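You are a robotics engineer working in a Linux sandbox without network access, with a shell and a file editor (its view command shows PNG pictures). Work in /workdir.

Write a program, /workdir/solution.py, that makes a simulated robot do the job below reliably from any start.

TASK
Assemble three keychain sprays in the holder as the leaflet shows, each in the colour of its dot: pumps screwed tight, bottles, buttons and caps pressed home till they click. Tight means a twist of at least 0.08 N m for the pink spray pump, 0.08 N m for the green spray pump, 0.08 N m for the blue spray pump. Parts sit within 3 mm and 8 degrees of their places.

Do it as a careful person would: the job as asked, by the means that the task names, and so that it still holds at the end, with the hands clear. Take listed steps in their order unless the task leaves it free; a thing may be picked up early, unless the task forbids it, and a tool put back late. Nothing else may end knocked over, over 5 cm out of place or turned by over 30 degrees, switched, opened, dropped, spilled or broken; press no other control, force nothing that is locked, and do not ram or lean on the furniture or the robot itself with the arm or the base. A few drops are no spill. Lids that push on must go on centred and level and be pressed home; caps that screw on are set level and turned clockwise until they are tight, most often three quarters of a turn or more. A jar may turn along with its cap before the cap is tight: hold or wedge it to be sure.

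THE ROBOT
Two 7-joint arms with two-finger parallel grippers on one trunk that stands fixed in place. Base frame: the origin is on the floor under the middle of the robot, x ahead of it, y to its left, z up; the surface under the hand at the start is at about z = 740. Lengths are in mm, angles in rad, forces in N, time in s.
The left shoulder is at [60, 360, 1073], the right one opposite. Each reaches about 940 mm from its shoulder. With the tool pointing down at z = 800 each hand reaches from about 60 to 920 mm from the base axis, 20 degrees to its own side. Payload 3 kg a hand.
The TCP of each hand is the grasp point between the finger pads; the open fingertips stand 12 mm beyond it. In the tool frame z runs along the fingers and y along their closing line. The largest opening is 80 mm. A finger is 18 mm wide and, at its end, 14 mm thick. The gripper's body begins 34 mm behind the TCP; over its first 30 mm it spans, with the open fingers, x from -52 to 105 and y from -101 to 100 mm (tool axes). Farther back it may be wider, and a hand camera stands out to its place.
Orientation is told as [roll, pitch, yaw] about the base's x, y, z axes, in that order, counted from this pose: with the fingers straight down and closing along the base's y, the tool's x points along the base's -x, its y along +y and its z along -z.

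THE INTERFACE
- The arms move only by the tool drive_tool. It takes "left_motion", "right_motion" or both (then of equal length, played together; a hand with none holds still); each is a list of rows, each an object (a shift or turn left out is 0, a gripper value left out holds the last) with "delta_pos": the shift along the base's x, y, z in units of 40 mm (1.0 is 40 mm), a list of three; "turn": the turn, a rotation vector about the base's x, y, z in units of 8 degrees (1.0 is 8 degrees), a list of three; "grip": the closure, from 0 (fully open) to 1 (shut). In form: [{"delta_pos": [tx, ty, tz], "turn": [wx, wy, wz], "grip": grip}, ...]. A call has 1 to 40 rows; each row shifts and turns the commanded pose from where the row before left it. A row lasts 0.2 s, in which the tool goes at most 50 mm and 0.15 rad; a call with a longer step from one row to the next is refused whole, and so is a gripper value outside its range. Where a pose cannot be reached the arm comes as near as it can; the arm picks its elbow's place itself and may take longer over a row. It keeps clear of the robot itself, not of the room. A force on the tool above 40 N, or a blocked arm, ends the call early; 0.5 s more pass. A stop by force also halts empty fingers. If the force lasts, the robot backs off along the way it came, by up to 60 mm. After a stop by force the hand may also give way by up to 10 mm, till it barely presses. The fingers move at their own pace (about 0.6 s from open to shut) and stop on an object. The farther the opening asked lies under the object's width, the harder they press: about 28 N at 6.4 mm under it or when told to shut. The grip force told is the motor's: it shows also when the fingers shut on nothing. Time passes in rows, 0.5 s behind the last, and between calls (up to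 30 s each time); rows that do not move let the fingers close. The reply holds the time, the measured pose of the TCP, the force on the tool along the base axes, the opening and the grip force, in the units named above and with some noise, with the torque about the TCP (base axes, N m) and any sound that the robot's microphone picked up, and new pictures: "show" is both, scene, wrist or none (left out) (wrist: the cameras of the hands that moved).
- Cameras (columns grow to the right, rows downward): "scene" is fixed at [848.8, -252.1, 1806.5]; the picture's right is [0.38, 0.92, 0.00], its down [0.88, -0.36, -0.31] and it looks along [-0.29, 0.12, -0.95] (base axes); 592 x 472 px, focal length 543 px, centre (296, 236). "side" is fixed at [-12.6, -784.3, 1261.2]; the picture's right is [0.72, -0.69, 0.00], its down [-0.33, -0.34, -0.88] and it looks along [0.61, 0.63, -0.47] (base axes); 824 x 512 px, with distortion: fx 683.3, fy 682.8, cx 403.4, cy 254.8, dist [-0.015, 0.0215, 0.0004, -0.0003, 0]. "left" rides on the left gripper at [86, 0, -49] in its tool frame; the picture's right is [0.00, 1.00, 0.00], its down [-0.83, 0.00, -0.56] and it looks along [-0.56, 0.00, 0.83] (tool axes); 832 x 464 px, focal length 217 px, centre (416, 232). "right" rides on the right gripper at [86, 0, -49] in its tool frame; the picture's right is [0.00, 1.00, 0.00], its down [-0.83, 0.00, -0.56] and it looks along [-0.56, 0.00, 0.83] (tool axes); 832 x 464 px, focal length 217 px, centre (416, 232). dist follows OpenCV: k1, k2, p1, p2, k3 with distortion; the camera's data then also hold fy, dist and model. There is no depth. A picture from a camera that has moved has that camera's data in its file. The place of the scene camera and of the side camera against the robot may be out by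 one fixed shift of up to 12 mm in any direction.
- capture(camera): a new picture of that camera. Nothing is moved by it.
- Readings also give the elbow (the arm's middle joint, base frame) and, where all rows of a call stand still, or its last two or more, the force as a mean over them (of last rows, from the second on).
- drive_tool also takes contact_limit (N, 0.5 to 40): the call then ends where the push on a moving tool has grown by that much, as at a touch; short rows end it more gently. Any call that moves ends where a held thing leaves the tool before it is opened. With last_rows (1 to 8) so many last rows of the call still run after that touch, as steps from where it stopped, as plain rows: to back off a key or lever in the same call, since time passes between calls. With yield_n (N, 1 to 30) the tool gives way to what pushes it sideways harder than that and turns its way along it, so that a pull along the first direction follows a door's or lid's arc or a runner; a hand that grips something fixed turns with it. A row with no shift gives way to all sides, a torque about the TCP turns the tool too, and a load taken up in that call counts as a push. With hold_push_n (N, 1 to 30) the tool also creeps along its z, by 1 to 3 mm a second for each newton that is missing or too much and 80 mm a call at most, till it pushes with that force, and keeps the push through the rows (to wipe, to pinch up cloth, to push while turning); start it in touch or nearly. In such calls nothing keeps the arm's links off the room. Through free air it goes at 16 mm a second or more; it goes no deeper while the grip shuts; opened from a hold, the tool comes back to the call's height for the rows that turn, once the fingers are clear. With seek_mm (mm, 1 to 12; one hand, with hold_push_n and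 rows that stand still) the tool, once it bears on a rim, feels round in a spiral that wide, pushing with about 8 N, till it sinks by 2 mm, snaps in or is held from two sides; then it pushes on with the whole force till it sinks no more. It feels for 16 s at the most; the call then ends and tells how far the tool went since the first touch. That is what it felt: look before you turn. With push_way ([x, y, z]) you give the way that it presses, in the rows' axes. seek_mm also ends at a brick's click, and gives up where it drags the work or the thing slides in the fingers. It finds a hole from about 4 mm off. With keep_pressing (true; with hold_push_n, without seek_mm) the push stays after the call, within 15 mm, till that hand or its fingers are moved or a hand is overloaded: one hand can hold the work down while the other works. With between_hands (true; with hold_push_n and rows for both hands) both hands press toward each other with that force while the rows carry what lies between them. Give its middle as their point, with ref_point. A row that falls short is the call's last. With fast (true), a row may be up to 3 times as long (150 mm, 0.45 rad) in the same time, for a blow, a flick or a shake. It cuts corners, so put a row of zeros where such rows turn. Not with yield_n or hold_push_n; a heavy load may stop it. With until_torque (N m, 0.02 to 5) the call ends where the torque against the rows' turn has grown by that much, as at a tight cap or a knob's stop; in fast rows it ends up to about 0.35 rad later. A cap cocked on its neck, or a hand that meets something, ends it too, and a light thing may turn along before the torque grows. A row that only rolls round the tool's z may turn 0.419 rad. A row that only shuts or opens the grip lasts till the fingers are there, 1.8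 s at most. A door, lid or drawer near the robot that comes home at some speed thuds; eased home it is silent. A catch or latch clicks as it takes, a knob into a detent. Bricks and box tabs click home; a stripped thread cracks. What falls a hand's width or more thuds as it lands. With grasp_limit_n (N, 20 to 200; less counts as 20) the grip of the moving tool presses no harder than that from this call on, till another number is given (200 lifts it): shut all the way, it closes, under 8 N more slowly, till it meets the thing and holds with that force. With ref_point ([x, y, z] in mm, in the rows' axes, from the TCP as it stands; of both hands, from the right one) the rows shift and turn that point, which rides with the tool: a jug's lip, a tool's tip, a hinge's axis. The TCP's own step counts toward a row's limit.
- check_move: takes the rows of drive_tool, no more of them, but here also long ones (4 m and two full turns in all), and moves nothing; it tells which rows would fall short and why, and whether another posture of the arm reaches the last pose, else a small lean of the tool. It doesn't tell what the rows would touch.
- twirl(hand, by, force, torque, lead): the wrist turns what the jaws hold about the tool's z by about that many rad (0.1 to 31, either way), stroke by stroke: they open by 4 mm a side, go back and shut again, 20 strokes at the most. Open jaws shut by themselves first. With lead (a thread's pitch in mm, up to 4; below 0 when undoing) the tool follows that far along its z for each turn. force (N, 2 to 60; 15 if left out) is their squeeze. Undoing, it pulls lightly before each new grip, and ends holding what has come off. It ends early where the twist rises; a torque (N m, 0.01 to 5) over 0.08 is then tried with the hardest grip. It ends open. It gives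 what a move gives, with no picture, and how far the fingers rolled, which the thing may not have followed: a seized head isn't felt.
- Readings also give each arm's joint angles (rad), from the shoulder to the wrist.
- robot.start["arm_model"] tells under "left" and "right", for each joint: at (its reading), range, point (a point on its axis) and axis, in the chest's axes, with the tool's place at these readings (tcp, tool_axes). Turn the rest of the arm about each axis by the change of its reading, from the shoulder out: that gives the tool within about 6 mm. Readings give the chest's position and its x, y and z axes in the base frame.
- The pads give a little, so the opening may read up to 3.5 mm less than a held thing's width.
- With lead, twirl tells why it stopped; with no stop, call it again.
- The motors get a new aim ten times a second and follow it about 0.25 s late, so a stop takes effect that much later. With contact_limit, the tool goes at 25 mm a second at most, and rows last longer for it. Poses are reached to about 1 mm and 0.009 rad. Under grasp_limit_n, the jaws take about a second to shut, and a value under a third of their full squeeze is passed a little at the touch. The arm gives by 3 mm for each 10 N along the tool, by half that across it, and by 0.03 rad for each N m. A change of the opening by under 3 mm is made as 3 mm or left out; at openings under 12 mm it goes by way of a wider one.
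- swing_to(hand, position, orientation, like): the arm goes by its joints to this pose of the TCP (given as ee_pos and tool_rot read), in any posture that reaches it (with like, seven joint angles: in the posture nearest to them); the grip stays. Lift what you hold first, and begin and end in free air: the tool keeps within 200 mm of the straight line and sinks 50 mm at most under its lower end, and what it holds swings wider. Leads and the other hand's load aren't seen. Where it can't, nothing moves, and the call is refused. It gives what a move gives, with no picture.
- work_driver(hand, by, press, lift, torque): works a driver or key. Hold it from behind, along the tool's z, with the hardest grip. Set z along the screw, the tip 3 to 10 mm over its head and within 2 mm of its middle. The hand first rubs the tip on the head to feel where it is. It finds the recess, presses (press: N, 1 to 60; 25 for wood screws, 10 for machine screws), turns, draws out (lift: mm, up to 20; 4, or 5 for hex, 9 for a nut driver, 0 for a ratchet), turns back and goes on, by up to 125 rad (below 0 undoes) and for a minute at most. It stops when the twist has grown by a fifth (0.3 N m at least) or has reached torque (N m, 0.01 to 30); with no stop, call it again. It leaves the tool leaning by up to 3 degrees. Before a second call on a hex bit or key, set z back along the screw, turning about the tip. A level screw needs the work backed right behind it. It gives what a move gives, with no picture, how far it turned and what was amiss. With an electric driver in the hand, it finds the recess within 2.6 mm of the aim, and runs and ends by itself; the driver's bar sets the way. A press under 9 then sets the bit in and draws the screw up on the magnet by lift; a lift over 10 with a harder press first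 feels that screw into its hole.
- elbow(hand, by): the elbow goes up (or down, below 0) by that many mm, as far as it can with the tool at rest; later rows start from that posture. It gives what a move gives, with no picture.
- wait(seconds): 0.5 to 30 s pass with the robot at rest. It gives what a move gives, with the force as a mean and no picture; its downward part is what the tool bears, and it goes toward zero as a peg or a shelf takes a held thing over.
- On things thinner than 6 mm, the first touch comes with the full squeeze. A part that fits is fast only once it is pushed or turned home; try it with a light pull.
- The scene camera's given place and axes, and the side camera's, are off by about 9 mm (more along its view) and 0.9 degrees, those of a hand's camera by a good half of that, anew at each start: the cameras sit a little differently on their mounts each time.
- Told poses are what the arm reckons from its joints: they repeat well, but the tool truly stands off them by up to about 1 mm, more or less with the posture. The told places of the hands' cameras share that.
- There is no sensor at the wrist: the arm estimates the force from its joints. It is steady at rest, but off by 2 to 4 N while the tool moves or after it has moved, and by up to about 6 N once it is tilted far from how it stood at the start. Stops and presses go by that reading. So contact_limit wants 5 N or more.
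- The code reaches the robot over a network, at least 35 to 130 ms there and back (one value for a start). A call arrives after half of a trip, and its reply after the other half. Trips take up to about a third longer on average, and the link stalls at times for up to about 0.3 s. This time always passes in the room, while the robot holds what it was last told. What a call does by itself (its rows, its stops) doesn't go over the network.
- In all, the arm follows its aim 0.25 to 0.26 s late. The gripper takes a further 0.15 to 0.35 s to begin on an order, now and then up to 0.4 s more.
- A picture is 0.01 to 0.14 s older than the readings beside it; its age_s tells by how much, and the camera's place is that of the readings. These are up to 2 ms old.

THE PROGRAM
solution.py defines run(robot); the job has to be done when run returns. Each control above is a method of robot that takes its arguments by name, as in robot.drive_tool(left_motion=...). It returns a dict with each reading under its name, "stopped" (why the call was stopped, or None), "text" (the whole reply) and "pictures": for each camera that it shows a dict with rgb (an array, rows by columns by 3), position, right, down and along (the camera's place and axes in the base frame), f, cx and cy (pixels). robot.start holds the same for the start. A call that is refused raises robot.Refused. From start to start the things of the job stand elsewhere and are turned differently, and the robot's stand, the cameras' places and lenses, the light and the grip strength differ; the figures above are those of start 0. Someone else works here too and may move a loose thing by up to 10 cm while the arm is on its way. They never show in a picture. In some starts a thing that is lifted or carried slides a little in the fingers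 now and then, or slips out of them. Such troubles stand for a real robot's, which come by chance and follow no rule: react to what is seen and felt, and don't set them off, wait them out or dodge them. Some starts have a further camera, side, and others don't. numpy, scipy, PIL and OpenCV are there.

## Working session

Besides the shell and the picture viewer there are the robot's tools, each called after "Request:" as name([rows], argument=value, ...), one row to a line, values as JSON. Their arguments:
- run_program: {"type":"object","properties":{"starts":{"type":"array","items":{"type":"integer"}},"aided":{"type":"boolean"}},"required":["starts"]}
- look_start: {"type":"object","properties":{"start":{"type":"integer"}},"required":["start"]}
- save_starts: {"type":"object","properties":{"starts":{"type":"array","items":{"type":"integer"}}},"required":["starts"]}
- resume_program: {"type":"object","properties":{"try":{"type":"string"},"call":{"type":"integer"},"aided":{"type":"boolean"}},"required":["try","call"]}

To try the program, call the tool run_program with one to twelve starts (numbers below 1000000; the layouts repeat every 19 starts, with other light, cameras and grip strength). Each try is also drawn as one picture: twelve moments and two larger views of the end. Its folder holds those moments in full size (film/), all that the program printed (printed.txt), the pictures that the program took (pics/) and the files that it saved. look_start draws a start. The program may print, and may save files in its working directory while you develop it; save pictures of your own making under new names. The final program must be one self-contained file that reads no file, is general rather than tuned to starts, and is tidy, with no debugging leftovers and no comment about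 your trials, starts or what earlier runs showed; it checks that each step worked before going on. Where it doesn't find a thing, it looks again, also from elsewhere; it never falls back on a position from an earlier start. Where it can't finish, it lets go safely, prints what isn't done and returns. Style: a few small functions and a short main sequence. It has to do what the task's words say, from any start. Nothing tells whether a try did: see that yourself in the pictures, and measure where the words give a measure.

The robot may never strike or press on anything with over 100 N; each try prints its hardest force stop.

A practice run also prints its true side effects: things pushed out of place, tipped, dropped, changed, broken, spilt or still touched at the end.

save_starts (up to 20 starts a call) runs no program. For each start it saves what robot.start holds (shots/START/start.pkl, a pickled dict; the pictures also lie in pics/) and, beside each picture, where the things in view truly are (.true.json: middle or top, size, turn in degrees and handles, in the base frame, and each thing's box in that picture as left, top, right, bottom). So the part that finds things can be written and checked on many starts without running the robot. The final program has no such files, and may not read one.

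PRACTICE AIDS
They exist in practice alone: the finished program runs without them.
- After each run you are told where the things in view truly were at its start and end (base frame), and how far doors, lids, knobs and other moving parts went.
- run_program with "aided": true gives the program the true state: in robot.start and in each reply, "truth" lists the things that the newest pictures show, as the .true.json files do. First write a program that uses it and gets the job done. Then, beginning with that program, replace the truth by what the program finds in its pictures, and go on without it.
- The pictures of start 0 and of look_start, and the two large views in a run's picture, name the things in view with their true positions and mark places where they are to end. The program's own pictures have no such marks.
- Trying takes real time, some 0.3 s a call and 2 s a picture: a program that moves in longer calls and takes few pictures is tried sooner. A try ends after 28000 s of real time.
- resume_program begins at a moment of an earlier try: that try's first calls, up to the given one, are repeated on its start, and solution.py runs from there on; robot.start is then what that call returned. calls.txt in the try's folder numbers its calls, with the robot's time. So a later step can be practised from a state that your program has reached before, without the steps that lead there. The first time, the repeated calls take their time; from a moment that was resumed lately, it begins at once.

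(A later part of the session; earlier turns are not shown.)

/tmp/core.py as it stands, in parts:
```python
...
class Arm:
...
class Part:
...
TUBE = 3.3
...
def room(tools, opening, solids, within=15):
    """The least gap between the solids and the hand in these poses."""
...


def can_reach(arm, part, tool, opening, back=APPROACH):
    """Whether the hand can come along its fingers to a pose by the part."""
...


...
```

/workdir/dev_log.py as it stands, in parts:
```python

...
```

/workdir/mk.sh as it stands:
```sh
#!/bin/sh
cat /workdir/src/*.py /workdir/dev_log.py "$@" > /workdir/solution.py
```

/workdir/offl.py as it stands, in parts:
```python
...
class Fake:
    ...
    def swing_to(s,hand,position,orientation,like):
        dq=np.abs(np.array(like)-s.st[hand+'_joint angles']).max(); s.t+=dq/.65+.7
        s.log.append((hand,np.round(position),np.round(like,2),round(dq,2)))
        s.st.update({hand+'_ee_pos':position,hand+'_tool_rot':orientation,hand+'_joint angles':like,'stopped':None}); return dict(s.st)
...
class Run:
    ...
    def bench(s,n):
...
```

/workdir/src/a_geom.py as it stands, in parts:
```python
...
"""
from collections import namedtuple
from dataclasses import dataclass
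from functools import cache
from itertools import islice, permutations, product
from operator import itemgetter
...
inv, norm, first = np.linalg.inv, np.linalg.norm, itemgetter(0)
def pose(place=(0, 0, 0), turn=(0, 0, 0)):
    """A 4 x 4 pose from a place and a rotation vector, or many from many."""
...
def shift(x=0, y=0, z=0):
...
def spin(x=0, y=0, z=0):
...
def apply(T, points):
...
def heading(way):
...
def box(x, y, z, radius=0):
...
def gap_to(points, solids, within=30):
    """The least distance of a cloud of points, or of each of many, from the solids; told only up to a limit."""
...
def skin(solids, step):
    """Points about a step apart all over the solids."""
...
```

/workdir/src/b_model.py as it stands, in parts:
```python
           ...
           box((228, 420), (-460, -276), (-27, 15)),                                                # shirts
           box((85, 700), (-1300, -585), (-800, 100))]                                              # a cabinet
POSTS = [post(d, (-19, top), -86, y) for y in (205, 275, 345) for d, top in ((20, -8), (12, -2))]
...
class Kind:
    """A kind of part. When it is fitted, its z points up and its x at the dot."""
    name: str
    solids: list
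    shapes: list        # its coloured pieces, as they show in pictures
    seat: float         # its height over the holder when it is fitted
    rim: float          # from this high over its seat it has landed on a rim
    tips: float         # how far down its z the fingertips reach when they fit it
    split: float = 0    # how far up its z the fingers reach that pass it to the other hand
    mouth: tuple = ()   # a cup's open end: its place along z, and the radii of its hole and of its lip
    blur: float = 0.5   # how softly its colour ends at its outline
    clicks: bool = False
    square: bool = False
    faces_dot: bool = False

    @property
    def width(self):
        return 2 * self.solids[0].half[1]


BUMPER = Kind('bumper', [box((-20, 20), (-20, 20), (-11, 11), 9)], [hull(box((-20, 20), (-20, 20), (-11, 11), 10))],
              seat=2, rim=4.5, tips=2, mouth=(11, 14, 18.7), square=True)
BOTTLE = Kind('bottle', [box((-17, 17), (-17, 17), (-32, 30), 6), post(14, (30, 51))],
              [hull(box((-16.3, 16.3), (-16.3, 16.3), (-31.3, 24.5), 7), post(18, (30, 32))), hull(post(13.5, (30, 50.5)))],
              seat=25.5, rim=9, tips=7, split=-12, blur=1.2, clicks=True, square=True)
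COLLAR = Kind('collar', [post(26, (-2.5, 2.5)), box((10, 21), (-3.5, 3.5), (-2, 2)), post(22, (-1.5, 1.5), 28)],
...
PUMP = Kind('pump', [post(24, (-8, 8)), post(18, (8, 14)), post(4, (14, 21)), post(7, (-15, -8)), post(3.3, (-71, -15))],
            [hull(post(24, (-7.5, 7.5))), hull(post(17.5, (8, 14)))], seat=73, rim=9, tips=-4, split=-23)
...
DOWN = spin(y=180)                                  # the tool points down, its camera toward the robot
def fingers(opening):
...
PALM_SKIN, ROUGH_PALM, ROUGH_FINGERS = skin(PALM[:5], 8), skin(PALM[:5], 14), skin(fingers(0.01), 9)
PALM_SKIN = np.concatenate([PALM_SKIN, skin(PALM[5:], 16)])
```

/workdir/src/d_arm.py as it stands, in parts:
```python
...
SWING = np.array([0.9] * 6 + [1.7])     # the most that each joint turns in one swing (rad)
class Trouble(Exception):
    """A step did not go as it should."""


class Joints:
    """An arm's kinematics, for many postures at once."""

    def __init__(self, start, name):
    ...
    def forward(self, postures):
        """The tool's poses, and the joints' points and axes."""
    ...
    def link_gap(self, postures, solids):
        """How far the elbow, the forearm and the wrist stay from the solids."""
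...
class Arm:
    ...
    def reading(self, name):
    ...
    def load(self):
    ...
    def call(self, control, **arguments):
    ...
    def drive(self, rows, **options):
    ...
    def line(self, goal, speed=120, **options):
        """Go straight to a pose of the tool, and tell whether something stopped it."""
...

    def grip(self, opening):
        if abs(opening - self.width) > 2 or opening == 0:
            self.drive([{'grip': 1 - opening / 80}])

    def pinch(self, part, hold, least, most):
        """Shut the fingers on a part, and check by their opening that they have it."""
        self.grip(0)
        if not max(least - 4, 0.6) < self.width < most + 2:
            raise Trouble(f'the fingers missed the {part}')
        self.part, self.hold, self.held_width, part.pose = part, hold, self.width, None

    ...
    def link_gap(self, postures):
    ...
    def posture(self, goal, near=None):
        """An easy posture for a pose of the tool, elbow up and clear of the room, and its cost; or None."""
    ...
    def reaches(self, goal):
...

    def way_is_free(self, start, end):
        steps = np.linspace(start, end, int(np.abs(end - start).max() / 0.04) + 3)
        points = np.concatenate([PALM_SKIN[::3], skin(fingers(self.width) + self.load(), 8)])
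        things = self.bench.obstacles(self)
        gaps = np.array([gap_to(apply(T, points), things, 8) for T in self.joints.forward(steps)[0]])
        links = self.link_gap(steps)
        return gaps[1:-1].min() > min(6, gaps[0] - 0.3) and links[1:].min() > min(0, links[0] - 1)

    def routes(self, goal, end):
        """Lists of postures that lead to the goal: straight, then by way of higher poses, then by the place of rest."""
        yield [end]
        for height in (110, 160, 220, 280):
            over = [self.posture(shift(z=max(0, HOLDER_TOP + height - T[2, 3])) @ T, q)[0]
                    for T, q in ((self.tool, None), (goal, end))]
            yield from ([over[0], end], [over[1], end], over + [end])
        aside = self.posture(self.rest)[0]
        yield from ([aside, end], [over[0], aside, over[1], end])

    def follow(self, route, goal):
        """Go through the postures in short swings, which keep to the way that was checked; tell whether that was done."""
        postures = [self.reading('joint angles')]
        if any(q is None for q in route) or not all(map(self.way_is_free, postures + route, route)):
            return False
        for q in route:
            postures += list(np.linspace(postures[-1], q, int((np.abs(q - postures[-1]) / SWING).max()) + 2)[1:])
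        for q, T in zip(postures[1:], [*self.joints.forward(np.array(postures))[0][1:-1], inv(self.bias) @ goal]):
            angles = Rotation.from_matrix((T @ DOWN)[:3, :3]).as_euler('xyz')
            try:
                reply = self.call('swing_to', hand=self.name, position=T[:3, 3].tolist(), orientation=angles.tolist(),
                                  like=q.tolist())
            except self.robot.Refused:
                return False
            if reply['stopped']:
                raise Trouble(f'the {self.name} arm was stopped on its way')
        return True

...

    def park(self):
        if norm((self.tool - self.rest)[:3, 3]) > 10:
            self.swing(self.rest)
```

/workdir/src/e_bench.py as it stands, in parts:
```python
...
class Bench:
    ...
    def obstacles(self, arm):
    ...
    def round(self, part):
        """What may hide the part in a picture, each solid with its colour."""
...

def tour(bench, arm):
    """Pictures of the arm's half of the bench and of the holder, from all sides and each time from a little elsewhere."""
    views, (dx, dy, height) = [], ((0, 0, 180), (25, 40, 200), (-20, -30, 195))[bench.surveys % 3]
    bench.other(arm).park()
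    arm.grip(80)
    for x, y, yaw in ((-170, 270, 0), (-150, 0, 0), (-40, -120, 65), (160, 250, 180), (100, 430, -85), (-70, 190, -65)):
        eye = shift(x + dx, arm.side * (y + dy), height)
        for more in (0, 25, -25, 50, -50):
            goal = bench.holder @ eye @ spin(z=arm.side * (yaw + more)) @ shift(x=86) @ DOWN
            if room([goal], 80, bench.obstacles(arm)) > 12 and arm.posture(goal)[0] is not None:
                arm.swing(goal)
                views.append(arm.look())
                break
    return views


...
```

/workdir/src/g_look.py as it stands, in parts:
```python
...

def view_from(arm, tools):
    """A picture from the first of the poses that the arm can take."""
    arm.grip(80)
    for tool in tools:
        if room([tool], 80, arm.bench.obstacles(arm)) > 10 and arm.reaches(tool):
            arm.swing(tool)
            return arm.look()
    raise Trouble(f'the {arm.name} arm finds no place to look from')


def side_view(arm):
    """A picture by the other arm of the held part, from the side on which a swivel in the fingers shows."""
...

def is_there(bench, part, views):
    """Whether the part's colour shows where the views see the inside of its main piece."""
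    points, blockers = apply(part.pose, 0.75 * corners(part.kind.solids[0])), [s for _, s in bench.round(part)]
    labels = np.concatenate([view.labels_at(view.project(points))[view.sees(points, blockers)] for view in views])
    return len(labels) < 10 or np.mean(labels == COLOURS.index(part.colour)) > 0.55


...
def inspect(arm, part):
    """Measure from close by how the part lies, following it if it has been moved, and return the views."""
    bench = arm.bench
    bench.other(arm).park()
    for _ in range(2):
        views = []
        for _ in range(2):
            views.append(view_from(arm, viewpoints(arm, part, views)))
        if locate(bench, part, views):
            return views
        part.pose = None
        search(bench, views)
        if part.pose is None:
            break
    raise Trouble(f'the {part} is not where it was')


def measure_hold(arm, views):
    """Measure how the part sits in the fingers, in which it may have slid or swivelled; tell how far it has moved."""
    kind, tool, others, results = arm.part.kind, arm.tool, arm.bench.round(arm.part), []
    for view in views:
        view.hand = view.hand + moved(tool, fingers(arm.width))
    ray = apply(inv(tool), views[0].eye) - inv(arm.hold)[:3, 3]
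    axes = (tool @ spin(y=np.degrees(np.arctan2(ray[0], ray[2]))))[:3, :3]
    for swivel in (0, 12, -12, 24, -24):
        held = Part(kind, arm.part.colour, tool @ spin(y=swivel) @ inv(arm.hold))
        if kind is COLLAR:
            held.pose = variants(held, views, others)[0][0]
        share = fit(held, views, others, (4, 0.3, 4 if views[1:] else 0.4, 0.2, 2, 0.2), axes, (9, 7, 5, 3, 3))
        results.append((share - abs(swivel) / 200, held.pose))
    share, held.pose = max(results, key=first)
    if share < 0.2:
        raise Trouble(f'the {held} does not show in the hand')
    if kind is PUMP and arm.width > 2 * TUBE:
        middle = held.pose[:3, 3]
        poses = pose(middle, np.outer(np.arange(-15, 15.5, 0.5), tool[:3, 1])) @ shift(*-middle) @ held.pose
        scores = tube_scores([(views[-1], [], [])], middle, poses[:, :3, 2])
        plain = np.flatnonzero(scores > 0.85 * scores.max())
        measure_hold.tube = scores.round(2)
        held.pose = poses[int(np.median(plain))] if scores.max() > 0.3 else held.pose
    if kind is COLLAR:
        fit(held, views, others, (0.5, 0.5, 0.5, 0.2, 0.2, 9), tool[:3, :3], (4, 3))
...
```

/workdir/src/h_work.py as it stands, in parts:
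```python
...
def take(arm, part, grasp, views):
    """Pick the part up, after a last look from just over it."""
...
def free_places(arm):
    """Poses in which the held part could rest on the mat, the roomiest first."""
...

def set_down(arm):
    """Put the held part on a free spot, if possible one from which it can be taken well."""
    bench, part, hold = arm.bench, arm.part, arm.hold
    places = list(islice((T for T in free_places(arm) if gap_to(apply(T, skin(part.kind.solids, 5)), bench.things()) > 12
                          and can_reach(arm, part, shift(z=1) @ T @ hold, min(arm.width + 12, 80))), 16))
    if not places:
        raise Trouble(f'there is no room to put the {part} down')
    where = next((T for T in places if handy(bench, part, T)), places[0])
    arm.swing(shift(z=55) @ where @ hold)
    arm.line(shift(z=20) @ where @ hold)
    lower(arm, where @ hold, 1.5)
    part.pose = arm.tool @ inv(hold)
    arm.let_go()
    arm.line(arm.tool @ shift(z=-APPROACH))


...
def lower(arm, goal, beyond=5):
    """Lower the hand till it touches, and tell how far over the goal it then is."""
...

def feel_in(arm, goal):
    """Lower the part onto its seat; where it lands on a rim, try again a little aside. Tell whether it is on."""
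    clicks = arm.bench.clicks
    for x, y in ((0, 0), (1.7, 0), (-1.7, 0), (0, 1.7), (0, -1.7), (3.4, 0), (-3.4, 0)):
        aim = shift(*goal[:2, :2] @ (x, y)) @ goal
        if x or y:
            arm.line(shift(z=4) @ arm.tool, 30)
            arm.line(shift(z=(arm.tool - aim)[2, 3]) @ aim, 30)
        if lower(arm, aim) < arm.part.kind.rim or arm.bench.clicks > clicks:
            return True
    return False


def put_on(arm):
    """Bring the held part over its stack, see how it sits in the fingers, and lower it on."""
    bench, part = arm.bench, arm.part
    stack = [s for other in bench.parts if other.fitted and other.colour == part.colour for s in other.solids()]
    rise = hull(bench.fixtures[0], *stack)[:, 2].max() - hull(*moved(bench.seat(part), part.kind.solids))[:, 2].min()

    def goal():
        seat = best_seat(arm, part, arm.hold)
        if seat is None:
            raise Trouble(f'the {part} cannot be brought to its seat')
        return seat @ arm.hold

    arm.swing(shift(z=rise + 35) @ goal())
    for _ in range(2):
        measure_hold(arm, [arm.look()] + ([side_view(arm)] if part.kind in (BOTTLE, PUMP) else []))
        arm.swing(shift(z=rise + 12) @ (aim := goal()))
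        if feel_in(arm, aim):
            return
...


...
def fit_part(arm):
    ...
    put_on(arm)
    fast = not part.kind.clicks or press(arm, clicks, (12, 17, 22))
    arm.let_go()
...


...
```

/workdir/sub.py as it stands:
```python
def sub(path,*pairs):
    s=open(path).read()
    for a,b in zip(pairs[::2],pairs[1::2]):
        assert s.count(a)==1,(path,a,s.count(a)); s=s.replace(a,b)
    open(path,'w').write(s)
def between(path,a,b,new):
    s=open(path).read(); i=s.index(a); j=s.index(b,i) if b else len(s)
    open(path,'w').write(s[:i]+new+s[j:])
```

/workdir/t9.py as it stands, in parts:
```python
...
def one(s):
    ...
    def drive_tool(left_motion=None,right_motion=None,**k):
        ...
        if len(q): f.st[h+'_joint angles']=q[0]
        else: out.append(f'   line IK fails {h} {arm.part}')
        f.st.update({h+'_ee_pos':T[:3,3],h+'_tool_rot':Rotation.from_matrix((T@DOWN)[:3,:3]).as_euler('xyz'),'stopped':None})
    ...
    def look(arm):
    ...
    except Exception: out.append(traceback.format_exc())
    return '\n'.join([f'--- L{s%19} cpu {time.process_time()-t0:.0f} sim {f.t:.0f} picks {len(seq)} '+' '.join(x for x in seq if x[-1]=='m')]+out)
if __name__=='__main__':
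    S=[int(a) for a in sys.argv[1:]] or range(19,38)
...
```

```bash
cd /workdir && export OMP_NUM_THREADS=1 OPENBLAS_NUM_THREADS=1 && cp -r src src_013 && python - <<'E'
from sub import *
sub('src/a_geom.py',"from collections import namedtuple\n","from collections import namedtuple\nfrom contextlib import suppress\n",
    "from itertools import islice, permutations, product","from itertools import islice, pairwise, permutations, product")
sub('src/b_model.py',"box((85, 700), (-1300, -585), (-800, 100))]                                              # a cabinet",
    "box((45, 700), (-1300, -550), (-800, 135))]                                              # a cabinet",
    "    clicks: bool = False\n","    squeeze: float = 200    # the hardest grip that it gets (N)\n    clicks: bool = False\n",
    "seat=2, rim=4.5,","seat=2, rim=3,","blur=1.2, clicks=True","blur=1.2, squeeze=22, clicks=True")
sub('src/d_arm.py','''    """A step did not go as it should."""
''','''    """A step did not go as it should."""


class NoWay(Trouble):
    """An arm cannot get to a pose."""
''',
'''    def grip(self, opening):
        if abs(opening - self.width) > 2 or opening == 0:
            self.drive([{'grip': 1 - opening / 80}])
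''','''    def grip(self, opening, squeeze=200):
        if abs(opening - self.width) > 2 or opening == 0:
            self.drive([{'grip': 1 - opening / 80}], grasp_limit_n=squeeze)
''',"        self.grip(0)\n        if not max(","        self.grip(0, part.kind.squeeze)\n        if not max(")
between('src/d_arm.py',"    def way_is_free(","    def routes(",'''    def way_is_free(self, start, end):
        """Whether a swing between two postures keeps clear of things, the more so away from its ends."""
        steps = np.linspace(start, end, int(np.abs(end - start).max() / 0.02) + 3)
        tools, links, things = self.joints.forward(steps)[0], self.link_gap(steps), self.bench.obstacles(self)
        points = np.concatenate([PALM_SKIN[::3], skin(fingers(self.width) + self.load(), 8)])
        from_ends = norm(tools[:, None, :3, 3] - tools[[0, -1], :3, 3], axis=2).min(1)
        needs = gap_to(apply(tools[0], points), things, 6.3) - 0.3 + np.clip((from_ends - 40) / 6, 0, 12)
        return (links[1:].min() > min(0, links[0] - 1) and
                all(gap_to(apply(T, points), things, need + 1) > need for T, need in zip(tools[1:-1], needs[1:-1])))

''')
between('src/d_arm.py',"    def follow(","    def park(",'''    def route_is_free(self, route):
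        return all(q is not None for q in route) and all(map(self.way_is_free, [self.reading('joint angles')] + route, route))

    def swing_by_joints(self, posture, tool):
        angles = Rotation.from_matrix((tool @ DOWN)[:3, :3]).as_euler('xyz')
        return self.call('swing_to', hand=self.name, position=tool[:3, 3].tolist(), orientation=angles.tolist(),
                         like=posture.tolist())['stopped']

    def follow(self, route, goal):
        """Go through the postures in short swings, which keep to the way that was checked; go back if one is stopped."""
        postures = [self.reading('joint angles')]
        for q in route:
            postures += list(np.linspace(postures[-1], q, int((np.abs(q - postures[-1]) / SWING).max()) + 2)[1:])
        tools = self.joints.forward(np.array(postures))[0]
        tools[[0, -1]] = inv(self.bias) @ [self.tool, goal]
        for last, step in pairwise(zip(postures, tools)):
            if self.swing_by_joints(*step):
                self.swing_by_joints(*last)
                raise Trouble(f'the {self.name} arm was stopped on its way')

    def swing(self, goal):
        """Go to a pose through free air."""
        end = self.posture(goal)[0]
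        for route in islice(filter(self.route_is_free, [] if end is None else self.routes(goal, end)), 2):
            with suppress(self.robot.Refused):
                return self.follow(route, goal)
        raise NoWay(f'the {self.name} arm has no free way')

''')
between('src/g_look.py',"def view_from(","def is_there(",'''def side_views(arm):
    """A picture by the other arm of the held part, from the side on which a swivel in the fingers shows; or none."""
    other, lower_end, views = arm.bench.other(arm), apply(arm.tool @ inv(arm.hold), (0, 0, -20)), []
    tools = [shift(*lower_end) @ spin(z=heading(arm.tool[:3, 1]) + side + aside) @ shift(-back, 0, height) @ spin(y=-lean) @ DOWN
             for back, height, lean in ((160, 45, 25), (190, 70, 25), (250, 70, 0)) for aside in (25, -25, 0) for side in (0, 180)]
    with suppress(NoWay):
        views.append(view_from(other, sorted(tools, key=lambda tool: other.side * (lower_end - tool[:3, 3])[1] > 20)))
    other.park()
    return views


''')
sub('src/e_bench.py',"def tour(bench, arm):",'''def view_from(arm, tools):
    """A picture from the first of the poses that the arm can take."""
    arm.grip(80)
    for tool in islice((T for T in tools if room([T], 80, arm.bench.obstacles(arm)) > 10 and arm.reaches(T)), 3):
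        with suppress(NoWay):
            arm.swing(tool)
            return arm.look()
    raise NoWay(f'the {arm.name} arm finds no place to look from')


def tour(bench, arm):''',"    arm.grip(80)\n    for x, y, yaw","    for x, y, yaw")
between('src/e_bench.py',"        eye = shift(x + dx","    return views",'''        eye = bench.holder @ shift(x + dx, arm.side * (y + dy), height)
        with suppress(NoWay):
            views.append(view_from(arm, eye @ spin(z=arm.side * (yaw + np.array([0, 25, -25, 50, -50]))) @ shift(x=86) @ DOWN))
''')
sub('src/g_look.py',"    for swivel in (0, 12, -12, 24, -24):\n        held = Part(kind, arm.part.colour, tool @ spin(y=swivel) @ inv(arm.hold))",
 "    for swivel, sunk in product((0, 12, -12, 24, -24), (0, 6)):\n        held = Part(kind, arm.part.colour, tool @ shift(z=sunk) @ spin(y=swivel) @ inv(arm.hold))",
 "(4, 0.3, 4 if views[1:] else 0.4, 0.2, 2, 0.2)","(4, 0.8, 4 if views[1:] else 0.6, 0.2, 2, 0.2)","share - abs(swivel) / 200,","share - abs(swivel) / 200 - sunk / 150,",
 "    if kind is PUMP and arm.width > 2 * TUBE:","    if kind is PUMP and arm.width > 2 * TUBE and views[1:]:")
between('src/h_work.py',"def feel_in(","def put_on(",'''def feel_in(arm, goal):
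    """Lower the part onto its seat; where it lands on a rim, feel round, then try a little aside. Tell whether it is on."""
    clicks = arm.bench.clicks

    def is_on():
        return (arm.tool - goal)[2, 3] < arm.part.kind.rim or arm.bench.clicks > clicks

    if lower(arm, goal) < 30 and not is_on():
        arm.drive([{}] * 3, hold_push_n=8, seek_mm=4)
    for x, y in ((1.7, 0), (-1.7, 0), (0, 1.7), (0, -1.7), (3.4, 0), (-3.4, 0)):
        if not is_on():
            aim = shift(*goal[:2, :2] @ (x, y)) @ goal
            arm.line(shift(z=4) @ arm.tool, 30)
            arm.line(shift(z=(arm.tool - aim)[2, 3]) @ aim, 30)
            lower(arm, aim)
    return is_on()


''')
sub('src/h_work.py',"([side_view(arm)] if part.kind in (BOTTLE, PUMP) else [])","(side_views(arm) if part.kind in (BOTTLE, PUMP) else [])","(12, 17, 22))","(12, 18, 24, 28))")
sub('offl.py',"        s.log.append((hand,np.round(position),np.round(like,2),round(dq,2)))","        s.log.append((hand,np.round(position),np.round(like,2),round(dq,2),s.st[('left' if hand=='right' else 'right')+'_joint angles']))")
sub('t9.py',"    return '\\n'.join([f'--- L","""    F=[]
    for h,_,q,_,qo in f.log:
        a=b.arms[h=='right']; pa=a.joints.forward(np.array([q]))[1][0]; pb=b.other(a).joints.forward(np.array([qo]))[1][0]
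        F.append(norm(np.linspace(pa[3],pa[5],12)[:,None]-np.linspace(pb[3],pb[5],12)[None],axis=2).min())
    out.append(f'   forearms {np.sort(F)[:10].round()} side {SV}')
    return '\\n'.join([f'--- L""","    seq=[]\n","""    seq=[]; SV=[]; _sv=offl.side_views
    def sv(arm):
        r=_sv(arm); SV.append(round(norm(r[0].eye-arm.tool[:3,3])) if r else None); return r
    offl.side_views=sv
""")
E
time python t9.py 2>&1 | sed 's/  */ /g; s/\. / /g' | cut -c1-200
```

```text
--- L0 cpu 44 sim 973 picks 24 gpum:lm bpum:rm gbut:rm bbut:rm gbot:lm
 forearms [247 264 275 280 283 287 296 296 296 296.] side [260, 260, 260, 259, 259, 259]
--- L1 cpu 36 sim 852 picks 21 bbot:lm pbut:rm bbut:rm
 forearms [244 263 264 275 281 285 286 288 288 288.] side [259, 259, 259, 260, 259, 260]
--- L2 cpu 32 sim 861 picks 21 pbot:rm bbot:lm gpum:rm
 forearms [266 275 279 284 287 291 295 295 295 295.] side [259, 259, 259, 260, 260, 260]
--- L3 cpu 34 sim 840 picks 21 pbot:lm gpum:lm bpum:rm
 forearms [247 257 262 275 275 288 288 288 288 290.] side [260, 260, 260, 259, 259, 260]
--- L4 cpu 41 sim 915 picks 22 pbum:lm bbum:lm bbot:lm bpum:lm
 line IK fails left pink bottle
 forearms [204 241 241 245 267 270 270 283 283 283.] side [258, 290, 258, 260, 260, 260]
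--- L5 cpu 36 sim 791 picks 19 gpum:rm
 forearms [243 251 253 283 283 284 284 284 285 294.] side [259, 259, 259, 260, 260, 260]
--- L6 cpu 25 sim 862 picks 21 gbot:rm ppum:rm bcap:rm
 forearms [247 260 265 275 287 295 296 296 296 296.] side [259, 259, 259, 260, 260, 260]
--- L7 cpu 32 sim 844 picks 20 ppum:rm bpum:rm
 forearms [244 262 264 270 281 286 287 288 288 288.] side [260, 260, 260, 260, 260, 260]
--- L8 cpu 26 sim 795 picks 20 bbum:rm gpum:rm
 forearms [247 266 277 280 287 295 295 296 296 300.] side [258, 258, 258, 259, 259, 259]
--- L9 cpu 30 sim 872 picks 21 gbot:lm ppum:rm gpum:rm
 forearms [265 266 286 286 287 287 288 288 288 288.] side [259, 258, 258, 260, 260, 260]
--- L10 cpu 39 sim 930 picks 24 gbot:lm ppum:rm gpum:rm bpum:rm bbut:rm pcap:rm
 forearms [251 274 281 285 288 293 304 304 304 304.] side [260, 259, 260, 260, 260, 260]
--- L11 cpu 31 sim 863 picks 21 bbot:lm gpum:rm pbut:lm
 forearms [253 282 285 287 289 298 304 304 304 304.] side [258, 258, 258, 260, 260, 260]
--- L12 cpu 31 sim 817 picks 20 gbut:rm bbut:rm
 forearms [248 275 276 284 288 292 296 296 296 300.] side [259, 259, 259, 259, 260, 259]
--- L13 cpu 37 sim 881 picks 21 pbot:lm bbut:rm
 forearms [240 253 254 272 282 282 283 283 283 284.] side [258, 258, 258, 260, 260, 260]
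--- L14 cpu 31 sim 839 picks 21 bpum:rm bbut:rm gcap:rm
 forearms [247 273 283 286 287 291 300 300 300 300.] side [258, 258, 258, 260, 260, 260]
--- L15 cpu 34 sim 892 picks 22 pbot:lm bbot:lm ppum:rm bbut:rm
 forearms [253 271 281 286 287 291 293 304 304 304.] side [258, 258, 260, 260, 260, 260]
--- L16 cpu 36 sim 966 picks 23 pbot:lm bbot:lm gbut:rm gcap:rm
 forearms [169 244 244 244 252 273 278 287 287 288.] side [258, 258, 258, 259, 259, 259]
--- L17 cpu 31 sim 884 picks 21 pbum:lm bpum:rm gbut:rm
 forearms [248 273 275 283 288 295 304 304 304 304.] side [259, 259, 259, 259, 260, 259]
--- L18 cpu 12 sim 92 picks 3 gbot:lm ppum:rm gpum:rm
 TROUBLE the right arm has no free way @ one > next_step > set_down > swing ['gpum:rm']
 forearms [597 630 633 641 664 667 672 675 679 683.] side []
real	5m29.455s
user	10m27.626s
sys	0m19.040s
```

```bash
cd /workdir && export OMP_NUM_THREADS=1 OPENBLAS_NUM_THREADS=1 && cat > /tmp/d.py <<'E'
import sys; sys.path.insert(0,'/workdir')
import offl,t9
from offl import *
_sw=Arm.swing
def sw(self,goal):
    try: return _sw(self,goal)
    except NoWay:
        end=self.posture(goal)[0]; H=self.bench.holder[:3,3]
        print('from',self.tool[:3,3]-H,self.tool[:3,2],self.tool[:3,0],'to',goal[:3,3]-H,goal[:3,2],goal[:3,0],self.reading('joint angles'),end)
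        things=self.bench.obstacles(self); points = np.concatenate([PALM_SKIN[::3], skin(fingers(self.width) + self.load(), 8)])
        for r in self.routes(goal,end):
            if any(q is None for q in r): print('none'); continue
            s=[]
            for a,b in zip([self.reading('joint angles')]+r,r):
                st=np.linspace(a,b,14); T=self.joints.forward(st)[0]
                s.append(f'{self.way_is_free(a,b)} {np.int_([gap_to(apply(t,points),things,30) for t in T])} L{self.link_gap(st).min():.0f}')
            print(' '.join(' | '.join(s).split()))
        raise
Arm.swing=sw
print(t9.one(37))
E
python /tmp/d.py | cut -c1-260
```

```text
from [  90.82 -130.78   85.04] [ 0.28 -0.18 -0.94] [ 0.37 -0.89  0.27] to [  -6.04 -237.27   57.19] [ 0.19  0.16 -0.97] [ 0.98 -0.13  0.17] [ 0.45  0.66 -0.17  1.79 -0.32  0.52 -1.4 ] [-0.18  0.48  0.3   2.25  0.05  0.23 -3.01]
False [26 15 7 -1 -2 -1 -3 -5 -5 -4 -4 -4 -5 1] L158
True [26 27 29 30 30 30 30 30 30 30 30 30 30 30] L163 | False [30 30 25 16 10 6 7 5 2 0 -2 -4 -5 1] L172
True [26 21 18 15 16 18 22 27 30 30 30 30 30 30] L163 | False [30 30 30 30 29 25 21 17 13 9 5 1 1 1] L180
True [26 27 29 30 30 30 30 30 30 30 30 30 30 30] L163 | True [30 30 30 30 30 30 30 30 30 30 30 30 30 30] L185 | False [30 30 30 30 29 25 21 17 13 9 5 1 1 1] L180
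True [26 30 30 30 30 30 30 30 30 30 30 30 30 30] L163 | False [30 30 30 30 30 30 29 25 20 14 8 2 -1 1] L180
True [26 26 25 29 30 30 30 30 30 30 30 30 30 30] L163 | False [30 30 30 30 30 30 30 30 30 23 15 8 1 1] L180
True [26 30 30 30 30 30 30 30 30 30 30 30 30 30] L163 | True [30 30 30 30 30 30 30 30 30 30 30 30 30 30] L232 | False [30 30 30 30 30 30 30 30 30 23 15 8 1 1] L180
True [26 30 30 30 30 30 30 30 30 30 30 30 30 30] L163 | False [30 30 30 30 30 30 30 30 30 29 19 10 1 1] L180
True [26 30 30 30 30 30 30 30 30 30 30 30 30 30] L163 | False [30 30 30 30 30 30 30 30 30 30 28 16 5 1] L180
True [26 30 30 30 30 30 30 30 30 30 30 30 30 30] L163 | True [30 30 30 30 30 30 30 30 30 30 30 30 30 30] L288 | False [30 30 30 30 30 30 30 30 30 30 28 16 5 1] L180
True [26 30 30 30 30 30 30 30 30 30 30 30 30 30] L163 | False [30 30 30 30 30 30 30 30 30 30 30 17 5 1] L180
True [26 30 30 30 30 30 30 30 30 30 30 30 30 30] L163 | False [30 30 30 30 30 30 30 30 30 30 30 24 9 1] L180
True [26 30 30 30 30 30 30 30 30 30 30 30 30 30] L163 | True [30 30 30 30 30 30 30 30 30 30 30 30 30 30] L321 | False [30 30 30 30 30 30 30 30 30 30 30 24 9 1] L180
True [26 30 30 30 30 30 30 30 30 30 30 30 30 30] L163 | False [30 30 30 30 30 30 30 30 30 30 30 30 14 1] L180
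True [26 30 30 30 30 30 30 30 30 30 30 30 30 30] L163 | True [30 30 30 30 30 30 30 30 30 30 30 30 30 30] L321 | True [30 30 30 30 30 30 30 30 30 30 30 30 30 30] L352 | False [30 30 30 30 30 30 30 30 30 30 30 24 9 1] L180
--- L18 cpu 14 sim 92 picks 3 gbot:lm ppum:rm gpum:rm
   TROUBLE the right arm has no free way @ one > next_step > set_down > sw > swing ['gpum:rm']
   forearms [597. 630. 633. 641. 664. 667. 672. 675. 679. 683.] side []
```

```bash
cd /workdir && export OMP_NUM_THREADS=1 OPENBLAS_NUM_THREADS=1 && python - <<'E'
from sub import *
between('src/h_work.py',"def set_down(arm):","    if not places:",'''def has_room(arm, where):
    """Whether the held part can be lowered straight to a pose, and the hand then be drawn back."""
    way, things, opening = shift(z=np.arange(1, 57, 11)) @ where, arm.bench.things(), min(arm.width + 12, 80)
    return (gap_to(apply(way, skin(arm.part.kind.solids, 5)), things).min() > 12 and
            room(way @ arm.hold, opening, things) > 7 and can_reach(arm, arm.part, way[0] @ arm.hold, opening))


def set_down(arm):
    """Put the held part on a free spot, if possible one from which it can be taken well."""
    bench, part, hold = arm.bench, arm.part, arm.hold
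    places = list(islice((T for T in free_places(arm) if has_room(arm, T)), 16))
''')
sub('src/g_look.py',"((160, 45, 25), (190, 70, 25)","((170, 45, 25), (200, 70, 25)")
sub('t9.py',"out.append(f'   line IK fails {h} {arm.part}')","out.append(f'   line IK fails {h} {arm.part} {arm.reading(\"joint angles\")} '+' '.join(x.name for x in traceback.extract_stack()[-6:]))")
E
python t9.py 37 23 2>&1 | sed 's/  */ /g; s/\. / /g' | cut -c1-200; python -c "
from offl import *
b=Run('013_start19').bench(241); print(b.arms[0].joints.low,b.arms[0].joints.high)"
```

```text
--- L18 cpu 22 sim 864 picks 21 gbot:lm ppum:rm gpum:rm
 forearms [257 272 285 288 295 296 296 296 296 296.] side [268, 268, 268, 270, 270, 270]
--- L4 cpu 27 sim 915 picks 22 pbum:lm bbum:lm bbot:lm bpum:lm
 line IK fails left pink bottle [-0.32 0.24 -0.06 2.74 -1.73 0.08 -1.2 ] take take line drive call drive_tool
 forearms [214 244 245 255 270 270 276 283 283 283.] side [268, 300, 268, 270, 270, 270]
[-2.86 -1.73 -2.86  0.1  -2.86 -0.58 -3.65] [2.86 1.73 2.86 3.04 2.86 3.12 2.08]
```

```bash
cd /workdir && ./mk.sh t_full.py && python -c "import ast;ast.parse(open('solution.py').read())"
```

```text
(no output)
```

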